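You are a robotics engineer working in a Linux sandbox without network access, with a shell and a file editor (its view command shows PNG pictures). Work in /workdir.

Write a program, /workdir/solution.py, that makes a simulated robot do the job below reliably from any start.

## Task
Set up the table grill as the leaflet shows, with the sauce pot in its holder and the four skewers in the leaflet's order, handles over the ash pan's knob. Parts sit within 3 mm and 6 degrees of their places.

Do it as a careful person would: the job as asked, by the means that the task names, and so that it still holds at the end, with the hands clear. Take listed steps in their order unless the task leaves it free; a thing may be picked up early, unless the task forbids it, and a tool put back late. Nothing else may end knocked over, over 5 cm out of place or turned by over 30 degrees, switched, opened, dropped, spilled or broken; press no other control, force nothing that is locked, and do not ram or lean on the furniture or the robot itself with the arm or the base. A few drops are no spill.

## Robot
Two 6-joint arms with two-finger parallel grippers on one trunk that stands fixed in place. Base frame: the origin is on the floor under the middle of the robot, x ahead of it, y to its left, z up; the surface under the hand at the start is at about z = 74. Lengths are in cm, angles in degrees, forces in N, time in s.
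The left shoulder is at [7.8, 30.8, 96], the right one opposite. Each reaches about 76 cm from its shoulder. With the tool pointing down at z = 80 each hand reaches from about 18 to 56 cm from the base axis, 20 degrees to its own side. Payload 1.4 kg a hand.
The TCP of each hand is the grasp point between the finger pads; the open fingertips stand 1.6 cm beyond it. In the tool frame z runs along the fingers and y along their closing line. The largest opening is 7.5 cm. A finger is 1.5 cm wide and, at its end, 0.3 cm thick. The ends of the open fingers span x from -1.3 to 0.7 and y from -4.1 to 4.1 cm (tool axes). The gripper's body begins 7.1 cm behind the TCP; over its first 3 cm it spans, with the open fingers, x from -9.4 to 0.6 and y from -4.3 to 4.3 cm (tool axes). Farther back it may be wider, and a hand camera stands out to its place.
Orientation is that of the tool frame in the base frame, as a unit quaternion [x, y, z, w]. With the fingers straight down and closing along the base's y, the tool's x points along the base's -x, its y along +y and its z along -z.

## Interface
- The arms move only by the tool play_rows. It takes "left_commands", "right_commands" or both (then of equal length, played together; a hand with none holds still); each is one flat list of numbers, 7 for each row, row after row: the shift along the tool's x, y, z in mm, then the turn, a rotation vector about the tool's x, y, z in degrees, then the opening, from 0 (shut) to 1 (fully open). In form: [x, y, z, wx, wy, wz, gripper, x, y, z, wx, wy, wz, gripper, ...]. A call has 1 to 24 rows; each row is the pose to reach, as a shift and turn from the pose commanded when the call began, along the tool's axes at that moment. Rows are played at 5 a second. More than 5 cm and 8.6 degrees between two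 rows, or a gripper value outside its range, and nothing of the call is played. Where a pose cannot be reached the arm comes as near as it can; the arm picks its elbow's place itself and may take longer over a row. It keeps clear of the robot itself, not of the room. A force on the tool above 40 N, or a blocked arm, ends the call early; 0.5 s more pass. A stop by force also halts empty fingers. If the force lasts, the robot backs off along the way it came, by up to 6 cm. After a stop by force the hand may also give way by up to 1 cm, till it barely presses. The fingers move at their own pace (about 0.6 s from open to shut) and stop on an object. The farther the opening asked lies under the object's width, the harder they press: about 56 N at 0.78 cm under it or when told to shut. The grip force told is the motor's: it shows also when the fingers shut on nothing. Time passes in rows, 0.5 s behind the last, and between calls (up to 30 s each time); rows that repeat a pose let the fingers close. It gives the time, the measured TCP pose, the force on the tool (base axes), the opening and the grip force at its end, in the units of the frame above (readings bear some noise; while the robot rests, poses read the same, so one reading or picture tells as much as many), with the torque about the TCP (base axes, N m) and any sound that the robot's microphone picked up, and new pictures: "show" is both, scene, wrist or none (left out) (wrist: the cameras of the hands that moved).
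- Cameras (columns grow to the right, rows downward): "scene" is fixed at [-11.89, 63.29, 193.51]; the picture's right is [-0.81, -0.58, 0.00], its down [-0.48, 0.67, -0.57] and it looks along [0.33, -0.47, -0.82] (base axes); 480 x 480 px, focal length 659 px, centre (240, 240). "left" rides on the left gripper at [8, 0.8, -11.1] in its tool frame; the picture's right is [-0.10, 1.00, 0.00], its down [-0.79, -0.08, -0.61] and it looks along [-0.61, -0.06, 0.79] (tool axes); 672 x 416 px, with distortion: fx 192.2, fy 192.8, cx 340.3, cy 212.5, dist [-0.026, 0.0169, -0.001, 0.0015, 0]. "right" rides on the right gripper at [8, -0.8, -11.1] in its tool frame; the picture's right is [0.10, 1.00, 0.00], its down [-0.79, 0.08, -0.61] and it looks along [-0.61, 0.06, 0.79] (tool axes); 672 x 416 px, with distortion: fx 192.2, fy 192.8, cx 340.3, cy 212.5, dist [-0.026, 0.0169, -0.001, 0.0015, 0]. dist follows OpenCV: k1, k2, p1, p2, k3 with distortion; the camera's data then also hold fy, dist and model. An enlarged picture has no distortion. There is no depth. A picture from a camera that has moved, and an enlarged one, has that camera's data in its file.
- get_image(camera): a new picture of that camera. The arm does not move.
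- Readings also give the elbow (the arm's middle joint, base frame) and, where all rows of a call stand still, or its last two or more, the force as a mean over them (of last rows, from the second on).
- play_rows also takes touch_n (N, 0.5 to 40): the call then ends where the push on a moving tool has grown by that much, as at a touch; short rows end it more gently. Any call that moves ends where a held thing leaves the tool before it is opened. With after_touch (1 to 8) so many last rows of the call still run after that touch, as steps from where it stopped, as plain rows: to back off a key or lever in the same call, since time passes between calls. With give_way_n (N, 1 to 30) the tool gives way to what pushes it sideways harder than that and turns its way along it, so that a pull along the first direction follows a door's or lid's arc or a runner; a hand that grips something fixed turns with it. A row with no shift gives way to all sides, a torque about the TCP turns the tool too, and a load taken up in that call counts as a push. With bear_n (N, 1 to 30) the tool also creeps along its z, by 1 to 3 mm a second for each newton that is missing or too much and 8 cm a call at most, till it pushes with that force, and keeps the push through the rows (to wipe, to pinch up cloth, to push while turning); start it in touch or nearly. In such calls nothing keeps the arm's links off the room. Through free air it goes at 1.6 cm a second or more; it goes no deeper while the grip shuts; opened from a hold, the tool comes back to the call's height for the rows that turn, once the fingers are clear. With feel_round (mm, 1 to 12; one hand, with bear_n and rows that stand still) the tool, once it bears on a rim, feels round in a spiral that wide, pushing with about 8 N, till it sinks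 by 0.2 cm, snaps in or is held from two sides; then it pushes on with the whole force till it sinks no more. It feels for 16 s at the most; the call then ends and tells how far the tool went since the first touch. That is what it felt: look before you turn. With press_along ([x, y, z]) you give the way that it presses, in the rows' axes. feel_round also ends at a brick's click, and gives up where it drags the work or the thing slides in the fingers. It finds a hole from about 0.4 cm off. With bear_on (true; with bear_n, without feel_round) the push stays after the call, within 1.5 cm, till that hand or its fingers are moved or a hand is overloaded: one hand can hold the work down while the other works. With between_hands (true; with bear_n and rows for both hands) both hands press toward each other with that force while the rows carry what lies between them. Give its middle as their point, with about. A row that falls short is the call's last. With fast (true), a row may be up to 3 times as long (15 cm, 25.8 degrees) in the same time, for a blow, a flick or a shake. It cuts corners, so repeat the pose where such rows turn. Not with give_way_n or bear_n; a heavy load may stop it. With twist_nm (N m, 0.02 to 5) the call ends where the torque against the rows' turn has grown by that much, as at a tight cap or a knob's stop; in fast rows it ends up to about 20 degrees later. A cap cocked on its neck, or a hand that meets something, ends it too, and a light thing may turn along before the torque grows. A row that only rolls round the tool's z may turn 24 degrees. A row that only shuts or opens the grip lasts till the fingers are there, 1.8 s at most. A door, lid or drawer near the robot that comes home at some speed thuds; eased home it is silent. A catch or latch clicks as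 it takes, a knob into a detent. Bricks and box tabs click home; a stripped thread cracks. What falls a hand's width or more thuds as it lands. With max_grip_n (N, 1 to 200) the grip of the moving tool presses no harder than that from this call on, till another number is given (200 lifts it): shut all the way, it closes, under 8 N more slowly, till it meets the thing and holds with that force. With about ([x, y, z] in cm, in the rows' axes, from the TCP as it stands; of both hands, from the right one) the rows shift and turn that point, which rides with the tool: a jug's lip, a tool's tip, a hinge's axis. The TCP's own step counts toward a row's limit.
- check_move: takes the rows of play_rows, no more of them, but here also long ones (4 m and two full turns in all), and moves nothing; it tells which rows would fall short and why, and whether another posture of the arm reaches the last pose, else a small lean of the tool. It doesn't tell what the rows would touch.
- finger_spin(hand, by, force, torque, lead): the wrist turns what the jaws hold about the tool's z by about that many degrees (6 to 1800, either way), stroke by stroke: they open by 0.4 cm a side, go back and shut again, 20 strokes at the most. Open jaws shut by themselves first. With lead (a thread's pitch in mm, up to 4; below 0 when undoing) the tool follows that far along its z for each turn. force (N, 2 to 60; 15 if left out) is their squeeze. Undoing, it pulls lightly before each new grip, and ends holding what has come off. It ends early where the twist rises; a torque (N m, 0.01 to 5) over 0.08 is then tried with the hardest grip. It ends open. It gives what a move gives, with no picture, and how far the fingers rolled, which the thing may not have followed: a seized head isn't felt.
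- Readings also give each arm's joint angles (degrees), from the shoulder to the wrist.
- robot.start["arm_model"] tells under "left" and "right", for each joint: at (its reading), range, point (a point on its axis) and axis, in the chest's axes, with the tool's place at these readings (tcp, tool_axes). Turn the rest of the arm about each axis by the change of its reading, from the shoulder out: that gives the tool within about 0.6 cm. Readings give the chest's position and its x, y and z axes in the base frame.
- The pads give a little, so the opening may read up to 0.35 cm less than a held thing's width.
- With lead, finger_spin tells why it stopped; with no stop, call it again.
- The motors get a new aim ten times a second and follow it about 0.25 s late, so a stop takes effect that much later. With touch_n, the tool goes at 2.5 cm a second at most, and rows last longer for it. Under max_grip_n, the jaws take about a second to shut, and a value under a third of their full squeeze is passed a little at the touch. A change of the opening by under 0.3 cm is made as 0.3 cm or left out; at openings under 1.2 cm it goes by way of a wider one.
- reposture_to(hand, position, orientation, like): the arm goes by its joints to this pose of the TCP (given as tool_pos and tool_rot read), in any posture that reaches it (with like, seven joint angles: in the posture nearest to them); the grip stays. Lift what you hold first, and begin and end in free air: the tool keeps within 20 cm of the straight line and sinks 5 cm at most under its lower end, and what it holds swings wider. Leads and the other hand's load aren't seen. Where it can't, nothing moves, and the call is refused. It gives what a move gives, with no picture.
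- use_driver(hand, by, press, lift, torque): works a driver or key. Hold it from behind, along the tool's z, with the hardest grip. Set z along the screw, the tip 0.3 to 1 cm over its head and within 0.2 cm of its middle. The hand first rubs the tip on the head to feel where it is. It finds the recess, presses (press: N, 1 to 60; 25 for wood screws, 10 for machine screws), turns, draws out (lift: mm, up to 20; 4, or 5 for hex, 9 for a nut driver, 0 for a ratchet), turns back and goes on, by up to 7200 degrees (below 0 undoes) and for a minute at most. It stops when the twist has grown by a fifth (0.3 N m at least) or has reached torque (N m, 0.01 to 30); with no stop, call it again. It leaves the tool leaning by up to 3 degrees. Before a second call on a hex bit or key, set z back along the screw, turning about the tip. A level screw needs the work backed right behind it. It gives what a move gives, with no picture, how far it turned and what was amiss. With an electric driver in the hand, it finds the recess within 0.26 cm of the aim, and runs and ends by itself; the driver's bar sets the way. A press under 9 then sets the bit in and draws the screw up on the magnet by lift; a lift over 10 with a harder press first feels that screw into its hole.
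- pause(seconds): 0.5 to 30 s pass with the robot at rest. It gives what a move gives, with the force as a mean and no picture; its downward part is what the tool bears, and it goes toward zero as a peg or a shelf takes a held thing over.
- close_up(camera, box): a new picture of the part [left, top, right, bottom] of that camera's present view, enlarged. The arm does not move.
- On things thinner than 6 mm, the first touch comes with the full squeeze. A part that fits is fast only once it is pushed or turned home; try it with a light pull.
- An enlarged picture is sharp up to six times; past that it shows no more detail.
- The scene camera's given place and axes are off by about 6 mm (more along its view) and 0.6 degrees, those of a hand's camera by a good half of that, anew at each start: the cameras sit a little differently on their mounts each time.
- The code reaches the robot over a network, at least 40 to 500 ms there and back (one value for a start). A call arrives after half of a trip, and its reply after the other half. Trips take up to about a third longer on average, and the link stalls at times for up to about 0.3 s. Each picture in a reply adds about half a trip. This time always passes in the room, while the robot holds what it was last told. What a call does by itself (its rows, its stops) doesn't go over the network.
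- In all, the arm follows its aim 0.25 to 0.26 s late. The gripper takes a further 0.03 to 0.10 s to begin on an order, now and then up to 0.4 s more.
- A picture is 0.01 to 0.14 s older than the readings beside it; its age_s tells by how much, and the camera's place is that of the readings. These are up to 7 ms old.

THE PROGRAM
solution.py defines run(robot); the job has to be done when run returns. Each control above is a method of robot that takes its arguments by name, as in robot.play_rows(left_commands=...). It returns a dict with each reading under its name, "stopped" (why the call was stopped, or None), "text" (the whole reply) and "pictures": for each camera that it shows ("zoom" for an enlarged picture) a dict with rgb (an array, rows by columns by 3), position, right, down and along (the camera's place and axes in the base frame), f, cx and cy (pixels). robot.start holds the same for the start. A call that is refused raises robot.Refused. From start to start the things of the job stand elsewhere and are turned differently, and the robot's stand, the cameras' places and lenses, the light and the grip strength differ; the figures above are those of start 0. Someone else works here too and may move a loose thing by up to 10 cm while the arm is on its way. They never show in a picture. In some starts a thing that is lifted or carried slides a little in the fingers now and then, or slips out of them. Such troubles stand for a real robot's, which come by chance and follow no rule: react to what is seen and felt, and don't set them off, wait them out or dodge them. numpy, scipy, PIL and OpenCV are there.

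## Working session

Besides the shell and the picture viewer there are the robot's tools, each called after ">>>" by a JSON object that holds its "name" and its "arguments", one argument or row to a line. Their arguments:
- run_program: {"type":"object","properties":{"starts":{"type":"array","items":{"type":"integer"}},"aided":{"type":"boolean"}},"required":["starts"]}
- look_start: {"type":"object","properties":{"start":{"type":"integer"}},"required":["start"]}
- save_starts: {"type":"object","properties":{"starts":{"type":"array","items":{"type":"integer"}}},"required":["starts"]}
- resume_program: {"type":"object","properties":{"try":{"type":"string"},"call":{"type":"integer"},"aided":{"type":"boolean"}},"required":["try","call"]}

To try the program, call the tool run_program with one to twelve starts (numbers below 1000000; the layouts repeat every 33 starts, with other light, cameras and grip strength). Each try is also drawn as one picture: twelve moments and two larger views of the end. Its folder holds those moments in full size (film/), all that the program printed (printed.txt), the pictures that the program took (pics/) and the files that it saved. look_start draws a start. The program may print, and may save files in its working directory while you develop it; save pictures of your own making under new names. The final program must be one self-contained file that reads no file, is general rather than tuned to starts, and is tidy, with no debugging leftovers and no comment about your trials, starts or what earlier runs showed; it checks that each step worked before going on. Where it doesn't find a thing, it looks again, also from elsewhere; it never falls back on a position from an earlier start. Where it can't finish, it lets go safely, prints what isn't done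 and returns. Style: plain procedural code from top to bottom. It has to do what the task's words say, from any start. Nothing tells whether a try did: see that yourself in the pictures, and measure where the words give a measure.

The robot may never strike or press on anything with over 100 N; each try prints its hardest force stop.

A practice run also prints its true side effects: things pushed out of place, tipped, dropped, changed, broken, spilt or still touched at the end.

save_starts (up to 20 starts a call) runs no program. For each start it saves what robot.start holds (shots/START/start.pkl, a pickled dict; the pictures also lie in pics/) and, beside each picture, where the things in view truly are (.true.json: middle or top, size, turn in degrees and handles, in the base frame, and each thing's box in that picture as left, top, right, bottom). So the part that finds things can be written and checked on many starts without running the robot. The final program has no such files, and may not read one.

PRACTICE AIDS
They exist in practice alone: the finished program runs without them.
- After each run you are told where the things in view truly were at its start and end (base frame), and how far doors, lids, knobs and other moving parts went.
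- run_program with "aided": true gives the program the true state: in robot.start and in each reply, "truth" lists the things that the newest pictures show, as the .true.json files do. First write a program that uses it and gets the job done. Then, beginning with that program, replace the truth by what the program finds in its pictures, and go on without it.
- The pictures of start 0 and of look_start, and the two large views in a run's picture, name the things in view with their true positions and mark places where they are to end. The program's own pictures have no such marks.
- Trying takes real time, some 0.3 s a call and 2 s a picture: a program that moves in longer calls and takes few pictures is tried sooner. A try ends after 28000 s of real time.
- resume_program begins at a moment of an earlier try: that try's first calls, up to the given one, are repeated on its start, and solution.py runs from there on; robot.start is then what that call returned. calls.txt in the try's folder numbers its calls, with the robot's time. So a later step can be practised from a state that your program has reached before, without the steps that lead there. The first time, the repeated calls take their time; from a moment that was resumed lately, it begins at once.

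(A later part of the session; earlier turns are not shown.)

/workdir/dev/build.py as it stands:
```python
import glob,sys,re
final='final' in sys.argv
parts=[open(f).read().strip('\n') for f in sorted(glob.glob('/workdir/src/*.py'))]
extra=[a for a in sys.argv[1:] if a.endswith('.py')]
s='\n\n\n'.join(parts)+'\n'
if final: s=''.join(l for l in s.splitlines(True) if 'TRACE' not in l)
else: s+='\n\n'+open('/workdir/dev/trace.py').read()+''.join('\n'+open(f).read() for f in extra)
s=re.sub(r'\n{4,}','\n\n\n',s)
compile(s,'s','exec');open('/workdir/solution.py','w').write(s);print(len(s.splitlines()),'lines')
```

```bash
cd /workdir && cp -r src dev/src_bak12 && python3 dev/build.py final && awk 'length>120' solution.py | wc -l && grep -n -i -E "truth|trace|debug|start [0-9]|open\(|pickle" solution.py | head; sed -n 1,620p solution.py | cut -c1-200
```

```text
2350 lines
120
"""Set up the table grill as its leaflet shows: ash pan, grate, both rails, sauce pot, then the skewers in the printed order.

The things are found and followed by fitting their shapes to the edges in the hand cameras' pictures. The same fits tell where
each hand truly is, so every grasp and every placing is corrected by sight, and looked at again before the next step begins.
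"""
import itertools
from types import SimpleNamespace

import cv2
import numpy as np
from scipy.sparse import csr_matrix
from scipy.sparse.csgraph import dijkstra
from scipy.spatial.transform import Rotation

TABLE = 74.0
SIDE = {"left": 1.0, "right": -1.0}
OTHER = {"left": "right", "right": "left"}
UP = np.array([0.0, 0.0, 1.0])


# ---------------------------------------------------------------- poses (4 x 4 matrices; cm, degrees)

def pose(R=None, p=(0, 0, 0)):
    T = np.eye(4)
    if R is not None:
        T[:3, :3] = R
    T[:3, 3] = p
    return T


def shift(x, y, z):
    return pose(p=(x, y, z))


def spin(axis, degrees):
    c, s = np.cos(np.radians(degrees)), np.sin(np.radians(degrees))
    i, j = (axis + 1) % 3, (axis + 2) % 3
    T = np.eye(4)
    T[i, i], T[i, j], T[j, i], T[j, j] = c, -s, s, c
    return T


def flat(x, y, yaw, z=TABLE):
    return shift(x, y, z) @ spin(2, yaw)


def inv(T):
    return pose(T[:3, :3].T, -T[:3, :3].T @ T[:3, 3])


def carry(T, points):
    return np.asarray(points, float) @ T[:3, :3].T + T[:3, 3]


def to_six(T):
    return np.r_[T[:3, 3], Rotation.from_matrix(T[:3, :3]).as_rotvec(degrees=True)]


def from_six(v):
    return pose(Rotation.from_rotvec(np.array(v[3:], float), degrees=True).as_matrix(), v[:3])


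def gap(A, B):
    """Distance and angle between two poses."""
    v = to_six(inv(A) @ B)
    return np.linalg.norm(v[:3]), np.linalg.norm(v[3:])


def yaw_of(T):
    return np.degrees(np.arctan2(T[1, 0], T[0, 0]))


def unit(v):
    return v / np.maximum(np.linalg.norm(v, axis=-1, keepdims=True), 1e-9)


def blend(A, B, t):
    return A @ from_six(to_six(inv(A) @ B) * t)


# ---------------------------------------------------------------- shapes, made of convex prisms

def prism(outline, a, b, axis=2, scale=1.0):
    """A convex outline drawn out from a to b along an axis; its far end may be scaled."""
    outline = np.array(outline, float)
    far = outline.mean(0) + (outline - outline.mean(0)) * scale
    return np.array([np.insert(outline, axis, a, 1), np.insert(far, axis, b, 1)])


def box(x0, x1, y0, y1, z0, z1):
    return prism([(x0, y0), (x1, y0), (x1, y1), (x0, y1)], z0, z1)


def rod(u, v, radius, a, b, axis=2, scale=1.0, sides=20):
    t = np.arange(sides) * 2 * np.pi / sides
    return prism(np.c_[u + radius * np.cos(t), v + radius * np.sin(t)], a, b, axis, scale)


def wall(p, q, thick, z0, z1):
    """An upright wall on the left of the line from p to q."""
    p, q = np.array(p, float), np.array(q, float)
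    n = unit(np.array([p[1] - q[1], q[0] - p[0]])) * thick
    return prism([p, q, q + n, p + n], z0, z1)


def faces_of(solid):
    low, high = solid
    normals = np.cross(np.roll(low, -1, 0) - low, high - low)
    caps = [np.cross(end[1] - end[0], end[2] - end[0]) for end in solid]
    normals, anchors = unit(np.vstack([normals, caps])), np.vstack([low, low[0], high[0]])
    normals *= np.sign(np.sum(normals * (anchors - solid.mean((0, 1))), 1))[:, None]
    return np.c_[normals, -np.sum(normals * anchors, 1)]


def depth_outside(shape, points):
    """How far points lie outside a shape (never more than the true distance; below 0 inside)."""
    side = points @ shape["planes"][:, :3].T + shape["planes"][:, 3]
    return np.maximum.reduceat(side, shape["starts"], 1).min(1)


def hull(solids):
    planes = [faces_of(s) for s in solids]
    corners = np.vstack([s.reshape(-1, 3) for s in solids])
    middle = (corners.min(0) + corners.max(0)) / 2
    return {"planes": np.vstack(planes), "starts": np.cumsum([0] + [len(p) for p in planes[:-1]]), "corners": corners,
            "middle": middle, "radius": np.linalg.norm(corners - middle, axis=1).max()}


def make_shape(parts, rings=(), step=0.35):
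    """parts: (colour, solid) pairs; rings: solids of which only the top outline shows, like the mouth of a hole."""
    shape = hull([solid for _, solid in parts])
    rows = []
    for colour, solid in list(parts) + [("", r) for r in rings]:
        normals, n = faces_of(solid)[:, :3], solid.shape[1]
        for i in range(n):
            j = (i + 1) % n
            edges = [(solid[1, i], solid[1, j], normals[i], normals[n + 1])]
            if colour:
                edges += [(solid[0, i], solid[0, j], normals[i], normals[n]),
                          (solid[0, j], solid[1, j], normals[i], normals[j])]
            for a, b, n1, n2 in edges:
                length = np.linalg.norm(b - a)
                count = int(np.ceil(length / step - 1e-6))
                for t in (np.arange(count) + 0.5) / count:
                    rows.append(np.r_[a + (b - a) * t, unit(b - a), n1 if colour else n2, n2, length / count,
                                      not colour or n1 @ n2 < 0.8])
    rows = np.array(rows)
    p, n1, n2 = rows[:, :3], rows[:, 6:9], rows[:, 9:12]
    along1, along2 = unit(n2 - n1 * np.sum(n1 * n2, 1)[:, None]), unit(n1 - n2 * np.sum(n1 * n2, 1)[:, None])
    buried = depth_outside(shape, p + 0.03 * unit(n1 + n2)) < 0
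    covered1 = depth_outside(shape, p + 0.03 * (n1 - along1)) < 0
    covered2 = depth_outside(shape, p + 0.03 * (n2 - along2)) < 0
    rows[covered1, 6:9], rows[covered2, 9:12] = n2[covered1], n1[covered2]
    rows = rows[np.where(buried, covered1 != covered2, ~(covered1 | covered2))]
    shape.update(points=rows[:, :3], runs=rows[:, 3:6], n1=rows[:, 6:9], n2=rows[:, 9:12], lengths=rows[:, 12],
                 sharp=rows[:, 13] > 0, parts=parts, bulk=[solid for _, solid in parts],
                 outline=rows[:, 12] @ np.maximum(rows[:, 13], 0.15) / 2)
    return shape


# ---------------------------------------------------------------- the things of the job, each in its own frame

def grill_shape():
    """Origin on the table under the box; x toward the pot's holder, the slot for the ash pan on the -y side."""
    parts = [("red", box(-11, 11, -6.5, 6.5, 1.12, 1.4)), ("red", box(-11, 11, 6.13, 6.5, 1.4, 9.2)),
             ("red", box(-7.75, 7.75, -6.5, -6.13, 3.88, 9.2)),
             ("black", rod(16, 0, 2.8, 4.6, 5.72, sides=28)), ("black", box(11, 13.4, -0.97, 0.97, 4.1, 4.8))]
    rings = [rod(16, 0, 2.52, 4.6, 5.72, sides=28)]
    for s in (-1, 1):
        parts += [("red", box(s * 10.63, s * 11, -6.13, 6.13, 1.4, 9.2)), ("red", box(s * 7.75, s * 11, -6.5, -6.13, 1.4, 9.2)),
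                  ("black", box(s * 7.75, s * 10.63, -6.13, 6.13, 1.4, 4.58))]
        parts += [("black", rod(s * 11.8, y, 0.9, 6.66, 9.2, sides=16)) for y in (-5, 5)]
        rings += [rod(s * 11.8, y, 0.63, 6.66, 9.2, sides=12) for y in (-5, 5)]
    return make_shape(parts, rings)


def pan_shape():
    """Origin at the foot of the front plate's back; the tray runs along +y, the knob along -y."""
    rim = [(-7.55, 0), (7.55, 0), (7.55, 11.1), (6.65, 12), (-6.65, 12), (-7.55, 11.1)]
    parts = [("steel", box(-8.4, 8.4, -0.3, 0, 0, 2.8)), ("steel", prism(rim, 0, 0.35)),
             ("brown", box(-1.28, 1.28, -3.28, -0.3, 0.6, 2.4))]
    return make_shape(parts + [("steel", wall(rim[i - 1], rim[i], 0.26, 0.35, 1.78)) for i in range(6)])


def grate_shape():
    parts = [("black", box(-9.65, 9.65, -0.37, 0.37, 0, 0.42)), ("black", box(-1.95, 1.95, -0.35, 0.35, 0.42, 3.18))]
    for s in (-1, 1):
        parts += [("black", box(-10.2, 10.2, s * 5.05, s * 5.8, 0, 0.42)), ("black", box(s * 9.65, s * 10.2, -5.05, 5.05, 0, 0.42))]
    parts += [("black", box(x - 0.28, x + 0.28, -5.05, 5.05, 0, 0.42)) for x in 1.805 * np.arange(-4.5, 5)]
    return make_shape(parts, step=0.6)


def notched_plate(half, foot, top, y):
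    """The solids of an upright plate with four notches for skewers."""
    floor = top - 1.42
    solids = [prism([(-half, foot), (half, foot), (half, floor), (-half, floor)], y - 0.15, y + 0.15, 1)]
    for k in range(5):
        a, b = (k - 2.5) * 4.8, (k - 1.5) * 4.8
        outline = [(a + 0.5, floor), (a + 0.5, top - 0.77), (a + 1.09, top)] if k else [(-half, floor), (-half, top)]
        outline += [(b - 1.09, top), (b - 0.5, top - 0.77), (b - 0.5, floor)] if k < 4 else [(half, top), (half, floor)]
        solids.append(prism(outline, y - 0.15, y + 0.15, 1))
    return [("mirror", solid) for solid in solids]


def rail_shape():
    """Origin midway between the lower ends of its two pins."""
    return make_shape(notched_plate(11.8, 2.82, 5.98, 0) + [("mirror", solid) for x in (-11.8, 11.8) for solid in
                      (rod(x, 0, 0.38, 0.4, 6, sides=12), rod(x, 0, 0.38, 0.4, 0, scale=0.5, sides=12))])


def stand_shape():
    holes = [rod(x, y, 0.52, 0, 2, sides=12) for x in (-11.8, 11.8) for y in (-2.2, 2.2)]
    return make_shape([("brown", box(-13.5, 13.5, -3.4, 3.4, 0, 2))], holes)


def rest_shape():
    return make_shape([("brown", box(-11.38, 11.38, -6, 6, 0, 1.25))]
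                      + notched_plate(11.38, 1.25, 4.57, -5) + notched_plate(11.38, 1.25, 4.57, 5))


def pot_shape():
    return make_shape([("blue", rod(0, 0, 2.1, 0, 4.35, scale=2.47 / 2.1, sides=32))])


def skewer_shape(food):
    """Origin in the middle of the food; the blade lies flat and points along +y."""
    parts = [("handle", rod(0, 0, 0.8, -14.13, -7.9, 1, sides=16)), ("mirror", box(-0.35, 0.35, -7.5, 7.6, -0.1, 0.1))]
    parts += [("handle", rod(0, 0, 0.8, a, b, 1, 0.75, sides=16)) for a, b in ((-14.13, -14.53), (-7.9, -7.5))]
    if food == "maize":
        parts.append(("yellow", rod(0, 0, 1.45, -3.92, 3.92, 1, sides=16)))
    if food == "cheese":
        parts.append(("cream", box(-1.3, 1.3, -3.88, 3.88, -0.9, 0.9)))
    if food == "pepper":
        parts += [("green", box(-1.15, 1.15, y - 0.72, y + 0.72, -1.15, 1.15)) for y in 2.06 * np.arange(-1.5, 2)]
    if food == "sausage":
        for y in (-1.95, 1.95):
            parts += [("red", rod(0, 0, 1.37, y - 1.05, y + 1.05, 1, sides=16))]
            parts += [("red", rod(0, 0, 1.37, y + s * 1.05, y + s * 1.94, 1, 0.63, sides=16)) for s in (-1, 1)]
    return make_shape(parts)


BLADE = make_shape([("mirror", box(-0.35, 0.35, a, b, -0.12, 0.12)) for a, b in ((-7.5, -3.9), (3.9, 7.6))], step=0.15)
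BOARD = shift(0, -9.65, 0) @ spin(0, -28)


def leaflet_shape():
    """Origin under the middle of its easel; the board faces -y, and BOARD is the frame of its printed face."""
    shape = make_shape([("paper", carry(BOARD, box(-21, 21, 0, 0.3, 0, 29.7)))], step=0.8)
    shape["bulk"] = [box(-21, 21, 2.33 * k - 9.65, 9.65, 0, 4.4 * k + 4.4) for k in range(6)]
    return shape


FOODS = ("sausage", "maize", "pepper", "cheese")
SLOTS = (-7.2, -2.4, 2.4, 7.2)
RAILS = ("first rail", "second rail")
RACKS = ("rail stand", "skewer rest")
THINGS = ("grill", "ash pan", *RACKS, "grate", "pot", "leaflet", *RAILS, *FOODS)
SHAPES = {"grill": grill_shape(), "ash pan": pan_shape(), "grate": grate_shape(), "rail stand": stand_shape(),
          "skewer rest": rest_shape(), "pot": pot_shape(), "leaflet": leaflet_shape(), **{name: rail_shape() for name in RAILS},
          **{food: skewer_shape(food) for food in FOODS}}


def finger_solids(opening, grow=0.0):
    """The two fingers in the tool's frame; each cut gives z, the front's x, the back's x and the thickness."""
    cuts = [(1.55 + grow, 0.52, -0.65, 0.25), (0.6, 0.52, -1.56, 0.45), (-1, 0.62, -2.65, 0.6), (-2.5, 0.79, -3.57, 0.98),
            (-4, 0.94, -4.59, 1.45), (-5.5, 1.1, -7.1, 1.9), (-6.9, 1.1, -10, 2.7)]
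    inner, solids = opening / 2 - grow, []
    for s in (-1, 1):
        rings = [[(front + grow, s * inner, z), (back - grow, s * inner, z), (back - grow, s * (inner + 0.2 + 2 * grow), z),
                  (front + grow, s * (inner + thick + 2 * grow), z)] for z, front, back, thick in cuts]
        solids += [np.array(rings[i:i + 2]) for i in range(len(cuts) - 1)]
    return solids


def hand_solids(opening, grow=0.0):
    return finger_solids(opening, grow) + [box(-9.6, 1.0, -4.5, 4.5, -9.3, -6.9), rod(-4.4, 0, 3.2, -27, -9.3, sides=8)]


CAMERA_SOLIDS = [box(7.7, 9.9, -2, 2, -13.2, -11), box(-1.5, 7.7, -1.2, 1.2, -13.2, -11.6)]


def fingertips_shape():
    """The ends of the open fingers; black as they are, only their outline shows."""
    shape = make_shape([("black", solid) for k, solid in enumerate(finger_solids(7.5)) if k % 6 < 4], step=0.2)
    ends = shape["points"][:, 2] > -3.9
    return {**shape, **{key: shape[key][ends] for key in ("points", "runs", "lengths", "n1", "n2")}, "sharp": np.zeros(ends.sum(), bool)}


# ---------------------------------------------------------------- fitting shapes to the edges in pictures

def given_pose(shot):
    u, _, v = np.linalg.svd(np.c_[shot["right"], shot["down"], shot["along"]])
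    return pose(u @ v, shot["position"])


def prepare(shot, mount):
    """A picture without distortion, with its lens, its camera's pose on the tool and a pyramid for edge search."""
    rgb, f, cx, cy = shot["rgb"], shot["f"], shot["cx"] - 0.5, shot["cy"] - 0.5
    if "dist" in shot:
        lens, f = np.array([[f, 0, cx], [0, shot["fy"], cy], [0, 0, 1]]), 1.1 * f
        ideal = np.array([[f, 0, cx], [0, f, cy], [0, 0, 1]])
        grid = cv2.initUndistortRectifyMap(lens, np.array(shot["dist"]), None, ideal, rgb.shape[1::-1], cv2.CV_32FC1)
        rgb = cv2.remap(rgb, *grid, cv2.INTER_LINEAR, borderMode=cv2.BORDER_REPLICATE)
    tone = rgb.astype(np.float32)
    return {"rgb": rgb, "f": f, "centre": np.array([cx, cy]), "mount": mount, "size": np.array(rgb.shape[1::-1]),
            "tones": [cv2.GaussianBlur(tone, (0, 0), s) for s in (0.8, 1.6, 3.2)]}


def project(picture, seen):
    """Pixels of points given in the camera's axes."""
    return picture["f"] * seen[..., :2] / np.maximum(seen[..., 2:], 0.5) + picture["centre"]


def in_frame(picture, seen, border=3):
    pixels = project(picture, seen)
    return (seen[..., 2] > 1.5) & np.all((pixels > border) & (pixels < picture["size"] - 1 - border), -1)


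def sample(image, pixels):
    grid = pixels.reshape(-1, pixels.shape[-2], 2).astype(np.float32)
    parts = [cv2.remap(image, grid[i:i + 30000], None, cv2.INTER_LINEAR, borderMode=cv2.BORDER_REPLICATE)
             for i in range(0, len(grid), 30000)]
    return np.concatenate(parts).reshape(pixels.shape[:-1] + image.shape[2:])


def hidden(eye, points, blockers, slack=0.08):
    """Which points are hidden from the eye by one of the (shape, pose) pairs."""
    result = np.zeros(len(points), bool)
    rays = points - eye
    lengths = np.linalg.norm(rays, axis=1)
    for shape, T in blockers:
        middle = carry(T, shape["middle"]) - eye
        reach = np.clip(rays @ middle / lengths ** 2, 0, 1)
        near = np.flatnonzero(~result & (np.linalg.norm(rays * reach[:, None] - middle, axis=1) < shape["radius"]))
        if len(near):
            planes = shape["planes"].astype(np.float32)
            start = planes[:, :3] @ carry(inv(T), eye).astype(np.float32) + planes[:, 3] + 0.01
            rate = (rays[near] @ T[:3, :3]).astype(np.float32) @ planes[:, :3].T
            rate[np.abs(rate) < 1e-6] = 1e-6
            t = -start / rate
            enter = np.maximum.reduceat(np.where(rate < 0, t, 0), shape["starts"], 1)
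            leave = np.minimum.reduceat(np.where(rate > 0, t, 1), shape["starts"], 1)
            result[near] = np.any(enter < np.minimum(leave, 1 - slack / lengths[near, None]), 1)
    return result


def edges_in_view(picture, camera, shape, T, blockers):
    """Indices of the shape's edge points that the picture should show."""
    eye = carry(inv(T), camera[:3, 3])
    rays = unit(eye - shape["points"])
    a, b = np.sum(rays * shape["n1"], 1), np.sum(rays * shape["n2"], 1)
    shown = (a * b < 0) | (shape["sharp"] & (a > 0) & (b > 0))
    shown &= np.abs(np.sum(rays * shape["runs"], 1)) < 0.985
    index = np.flatnonzero(shown & in_frame(picture, carry(inv(camera) @ T, shape["points"])))
    return index[~hidden(camera[:3, 3], carry(T, shape["points"][index]), [(shape, T)] + list(blockers))]


def edge_lines(picture, V, shape, index):
    """Pixel, direction and length in the picture of each edge point; V is the shape's pose in the camera."""
    seen = carry(V, shape["points"][index])
    pixels = project(picture, seen)
    runs = (project(picture, seen + 0.01 * shape["runs"][index] @ V[:3, :3].T) - pixels) * 100
    return seen, pixels, unit(runs), np.linalg.norm(runs, axis=1) * shape["lengths"][index]


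def edge_strength(image, pixels, runs, offsets, stride):
    """The step in colour across each pixel's run at these offsets, and the brightness there."""
    across = runs[:, ::-1] * [1, -1]
    steps = np.r_[offsets[0] - stride, offsets, offsets[-1] + stride]
    line = pixels[:, None] + across[:, None] * steps[:, None]
    a, b, c = (sample(image, line + runs[:, None] * k * stride) for k in (-1.5, 0, 1.5))
    mean = (a + b + c) / 3
    strength = np.linalg.norm(mean[:, 2:] - mean[:, :-2], axis=2)
    strength = np.maximum(strength - 0.7 * np.linalg.norm(c - a, axis=2)[:, 1:-1], 0)
    return strength, mean[:, 1:-1].mean(2) + 25


def find_edges(picture, pixels, runs, spread):
    """For each pixel the offset across its run to the likeliest edge, and how much that edge counts."""
    level = 0 if spread < 3.5 else 1 if spread < 9 else 2
    stride = 2.0 ** level
    offsets = np.arange(-np.ceil(2.5 * spread / stride) - 1, np.ceil(2.5 * spread / stride) + 2) * stride
    g, light = edge_strength(picture["tones"][level], pixels, runs, offsets, stride)
    before, here, after = g[:, :-2], g[:, 1:-1], g[:, 2:]
    exact = offsets[1:-1] + stride * np.clip(0.5 * (after - before) / np.maximum(2 * here - before - after, 1e-6), -1, 1)
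    worth = (here >= before) * (here > after) * here ** 2 / (here ** 2 + (0.1 * light[:, 1:-1]) ** 2)
    worth *= np.exp(-0.5 * (exact / spread) ** 2)
    best = worth.argmax(1)
    rows = np.arange(len(best))
    return exact[rows, best], worth[rows, best]


def fit(poses, ties, sightings, spreads):
    """Move the named poses so that the shapes' edges meet the pictures' edges.

    ties: (a, b, pose of b in a, its six uncertainties); a is None for the base frame.
    sightings: (picture, name of the tool that took it, name of a thing, its shape, (shape, name) pairs that may hide it).
    spreads: how far to search in each round, in cm at the thing.
    Returns the poses, and for each thing the share of its edges that are matched and their length in pixels.
    """
    poses, names = dict(poses), list(poses)
    slot = {name: slice(6 * i, 6 * i + 6) for i, name in enumerate(names)}
    shown = {}
    for turn, spread in enumerate(spreads):
        H, g = np.eye(6 * len(names)) * 1e-6, np.zeros(6 * len(names))
        matched = {}
        for a, b, T, sigma in ties:
            now = poses[b] if a is None else inv(poses[a]) @ poses[b]
            J = np.zeros((6, len(g)))
            J[:, slot[b]] = np.eye(6)
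            if a is not None:
                back = inv(now)
                J[:3, slot[a]] = -np.c_[back[:3, :3], np.radians(np.cross(back[:3, 3], back[:3, :3].T).T)]
                J[3:, slot[a]] = -np.c_[np.zeros((3, 3)), back[:3, :3]]
            J /= np.array(sigma)[:, None]
            H += J.T @ J
            g += J.T @ (to_six(inv(now) @ T) / sigma)
        for k, (picture, eye, name, shape, cover) in enumerate(sightings):
            camera = poses[eye] @ picture["mount"]
            if turn % 4 == 0:
                shown[k] = edges_in_view(picture, camera, shape, poses[name], [(s, poses[n]) for s, n in cover])
            if len(shown[k]) < 5:
                continue
            V = inv(camera) @ poses[name]
            seen, pixels, runs, lengths = edge_lines(picture, V, shape, shown[k])
            scale = picture["f"] / np.maximum(seen[:, 2], 2.0)
            reach = float(np.clip(spread * np.median(scale), 1.0, 24.0))
            offset, worth = find_edges(picture, pixels, runs, reach)
            across = runs[:, ::-1] * [1, -1]
            pull = np.c_[across, -np.sum(across * seen[:, :2], 1) / np.maximum(seen[:, 2], 2.0)] * scale[:, None]
            own, back = pull @ V[:3, :3], -pull @ picture["mount"][:3, :3].T
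            J = np.c_[own, np.radians(np.cross(shape["points"][shown[k]], own)),
                      back, np.radians(np.cross(carry(picture["mount"], seen), back))]
            weight = worth * lengths / scale / 4 / ((0.3 + 0.25 * reach) ** 2 + (0.06 * scale) ** 2)
            both = np.r_[slot[name], slot[eye]]
            H[np.ix_(both, both)] += J.T @ (J * weight[:, None])
            g[both] += J.T @ (weight * offset)
            matched[name] = matched.get(name, 0) + np.array([worth @ lengths, lengths.sum()])
        step = np.linalg.solve(H, g)
        for name in names:
            poses[name] = poses[name] @ from_six(step[slot[name]])
    return poses, {name: (m[0] / m[1], m[1]) for name, m in matched.items()}


def edge_maps(picture, level):
    """For eight directions of an edge, how much of such an edge lies at or near each pixel."""
    if ("maps", level) not in picture:
        tone, stride = picture["tones"][level], 2 ** level
        gx, gy = (cv2.Sobel(tone, cv2.CV_32F, a, b)[::stride, ::stride] * stride / 4 for a, b in ((1, 0), (0, 1)))
        light = tone[::stride, ::stride].mean(2) + 25
        maps = []
        for angle in np.arange(8) * np.pi / 8:
            c, s = np.float32(np.cos(angle)), np.float32(np.sin(angle))
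            g = np.maximum(np.linalg.norm(gy * c - gx * s, axis=2) - np.linalg.norm(gx * c + gy * s, axis=2), 0) / light
            g = g ** 2 / (g ** 2 + 0.15 ** 2)
            maps.append(g - 0.5 * cv2.GaussianBlur(g, (0, 0), 4))
        picture["maps", level] = np.pad(maps, ((0, 0), (1, 1), (1, 1)))
    return picture["maps", level]


def edge_scores(picture, level, seen, runs):
    """The edge maps' values under points in the camera's axes, which run in the given directions."""
    maps = edge_maps(picture, level)
    pixels = project(picture, seen)
    along = runs[..., :2] * seen[..., 2:] - seen[..., :2] * runs[..., 2:]
    bins = np.rint(np.arctan2(along[..., 1], along[..., 0]) * 8 / np.pi).astype(int) % 8
    cells = np.clip(np.rint(pixels / 2 ** level + 1), 0, np.array(maps.shape[:0:-1]) - 1).astype(int)
    return maps[bins, cells[..., 1], cells[..., 0]]


# Mean and spread of brightness, red over green and green over blue (logarithms), against the table's wood.
COLOURS = {"red": (-0.9, 0.65, -0.05, 0.55, 0.22, 0.12), "steel": (0.0, -0.19, -0.21, 0.45, 0.07, 0.08),
           "brown": (-0.85, 0.14, -0.08, 0.4, 0.07, 0.07), "black": (-1.0, -0.06, -0.13, 0.35, 0.07, 0.08),
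           "blue": (-1.0, -0.5, -0.6, 0.4, 0.25, 0.17), "handle": (-0.38, 0.32, 0.06, 0.3, 0.08, 0.08),
           "yellow": (-0.05, 0.05, 0.7, 0.4, 0.12, 0.28), "cream": (0.25, -0.13, -0.12, 0.3, 0.07, 0.08),
           "green": (-0.8, -0.48, 0.38, 0.55, 0.18, 0.22), "paper": (0.05, -0.09, -0.16, 0.3, 0.06, 0.06),
           "wood": (-0.15, 0.0, 0.0, 0.35, 0.045, 0.055)}


def tints(rgb):
    return np.log(rgb + 8) @ np.array([[1 / 3, 1, 0], [1 / 3, -1, 1], [1 / 3, 0, -1]], np.float32)


def likeness(tint, colour):
    model = np.array(COLOURS[colour], np.float32)
    return np.exp(-0.5 * np.sum(((tint - model[:3]) / model[3:]) ** 2, -1))


def colour_maps(picture, wood):
    """For each colour, how surely each pixel has it, at half the picture's size and with a blank border."""
    if "colours" not in picture:
        tint = tints(picture["tones"][0][::2, ::2]) - wood
        like = np.array([likeness(tint, colour) for colour in COLOURS])
        sure = like / (like + like[-1] + 0.03)
        sure[-1] = like[-1] / (like[-1] + 0.1)
        picture["colours"] = np.pad(sure, ((0, 0), (1, 1), (1, 1)))
    return picture["colours"]


def colour_scores(picture, maps, seen, colours):
    cells = np.clip(project(picture, seen) / 2 + 1.5, 0, np.array(maps.shape[:0:-1]) - 1).astype(int)
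    return maps[colours, cells[..., 1], cells[..., 0]]


# ---------------------------------------------------------------- the arm's kinematics

LOW = np.array([-90.0, -60, 27, -88, 2, -118])
HIGH = np.array([110.0, 118, 175, 88, 178, 118])
DOWN = spin(1, 180)


def arm_frames(hand, q):
    """The frames of the six joints and of the tool, for joint angles q."""
    s = SIDE[hand]
    steps = [shift(6, 30 * s, 96) @ spin(2, -s * q[0]), shift(2, 0, 0) @ spin(1, q[1]), shift(0, 0, 26.4) @ spin(1, q[2] - 90),
             shift(24.5, 0, 6) @ spin(1, q[3] - 90), shift(0, 0, -7.4) @ spin(0, s * (q[4] - 90)), spin(2, s * q[5]),
             shift(-4.4, 0, -16.63) @ DOWN]
    frames = [steps[0]]
    for step in steps[1:]:
        frames.append(frames[-1] @ step)
    return frames


def joints_for(hand, T):
    """Joint angles for one or many tool poses; the elbow comes out straight where the arm is too short."""
    s, fore = SIDE[hand], np.hypot(24.5, 6)
    R = T[..., :3, :3] @ DOWN[:3, :3]
    wrist = T[..., :3, 3] + R @ [4.4, 0, 16.63] - [6, 30 * s, 96]
    heading = np.arctan2(wrist[..., 1], wrist[..., 0])
    c, n = np.cos(heading)[..., None], np.sin(heading)[..., None]
    ahead, aside = c * R[..., 0, :] + n * R[..., 1, :], c * R[..., 1, :] - n * R[..., 0, :]
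    pitch = np.arctan2(ahead[..., 2], R[..., 2, 2])
    x, z = np.hypot(wrist[..., 0], wrist[..., 1]) - 2 + 7.4 * np.sin(pitch), wrist[..., 2] + 7.4 * np.cos(pitch)
    bend = (x * x + z * z - 26.4 ** 2 - fore ** 2) / (2 * 26.4 * fore)
    bend = np.arccos(np.clip(bend, -1, 0.997))
    shoulder = np.arctan2(x, z) - np.arctan2(fore * np.sin(bend), 26.4 + fore * np.cos(bend))
    elbow = bend + np.arctan2(6, 24.5)
    return np.degrees(np.stack([-s * heading, shoulder, elbow, pitch - shoulder - elbow + np.pi,
                                np.pi / 2 + s * np.arcsin(np.clip(-aside[..., 2], -1, 1)),
                                s * np.arctan2(aside[..., 0], aside[..., 1])], -1))


def joint_room(q):
    """Degrees left to the nearest joint limit; those of an elbow that is nearly straight count less."""
    return np.minimum((q - LOW) * [1, 1, 0.55, 1, 1, 1], HIGH - q).min(-1)


def tool_at(hand, q):
    return arm_frames(hand, q)[-1]


def aimed(hand, p, tilt=0.0, roll=0.0):
    """The tool at p, leaning away from its shoulder by tilt and rolled about its fingers."""
    heading = np.degrees(np.arctan2(p[1] - 30 * SIDE[hand], p[0] - 6))
    return shift(*p) @ spin(2, heading) @ spin(1, -tilt) @ spin(2, roll) @ DOWN


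# The tool truly lies off its readings. job.error[hand] holds what explains that: six joint offsets, a turn of the tool
# and a shift of the base; job.doubt[hand] is their covariance.

ERROR_AT_FIRST = np.array([1.0] * 6 + [2.5] * 3 + [0.3] * 3)
ERROR_PER_MOVE = np.array([0.15] * 6 + [0.15] * 3 + [0.12] * 3)


def read_joints(reply, hand):
    return np.delete(np.array(reply[hand + "_joint angles"], float), 2)


def read_pose(reply, hand):
    return tool_at(hand, read_joints(reply, hand))


def corrected(hand, error, q):
    return shift(*error[9:]) @ tool_at(hand, q + error[:6]) @ from_six([0, 0, 0, *error[6:9]])


def tool_pose(job, hand):
    return corrected(hand, job.error[hand], read_joints(job.reply, hand))


def joints_to(job, hand, T):
    """The joint readings at which the tool truly has these poses."""
    error = job.error[hand]
    return joints_for(hand, shift(*-error[9:]) @ T @ inv(from_six([0, 0, 0, *error[6:9]]))) - error[:6]


def learn_error(job, view):
    hand, q = view["hand"], view["joints"]
    moved = np.abs(q - job.last_seen_at.get(hand, q)).max()
    P = job.doubt[hand] + np.diag(ERROR_PER_MOVE ** 2) * (0.3 + min(moved / 20, 3))
    for _ in range(2):
        now = corrected(hand, job.error[hand], q)
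        J = np.array([to_six(inv(now) @ corrected(hand, job.error[hand] + 0.01 * d, q)) / 0.01 for d in np.eye(12)]).T
        gain = P @ J.T @ np.linalg.inv(J @ P @ J.T + np.eye(6) * 0.02 ** 2)
        job.error[hand] = job.error[hand] + gain @ to_six(inv(now) @ view["tool"])
    job.doubt[hand], job.last_seen_at[hand] = P - gain @ J @ P, q


# ---------------------------------------------------------------- what is known of the things, and how views improve it
#
# job.on[name] is what carries a thing: None for the table, another thing or a hand; job.place[name] is its pose on that.
# A view holds the pictures that a hand took from one pose, with the pose that the tool is thought to have had.

def where(job, name):
    carrier = job.on[name]
    if carrier is None:
        return job.place[name]
    return (tool_pose(job, carrier) if carrier in SIDE else where(job, carrier)) @ job.place[name]


def put(job, name, carrier, place):
    job.on[name], job.place[name] = carrier, place


def with_load(job, name):
    """A thing and all that it carries."""
    return [name] + [n for other in job.on if job.on[other] == name for n in with_load(job, other)]


def resting(T):
```

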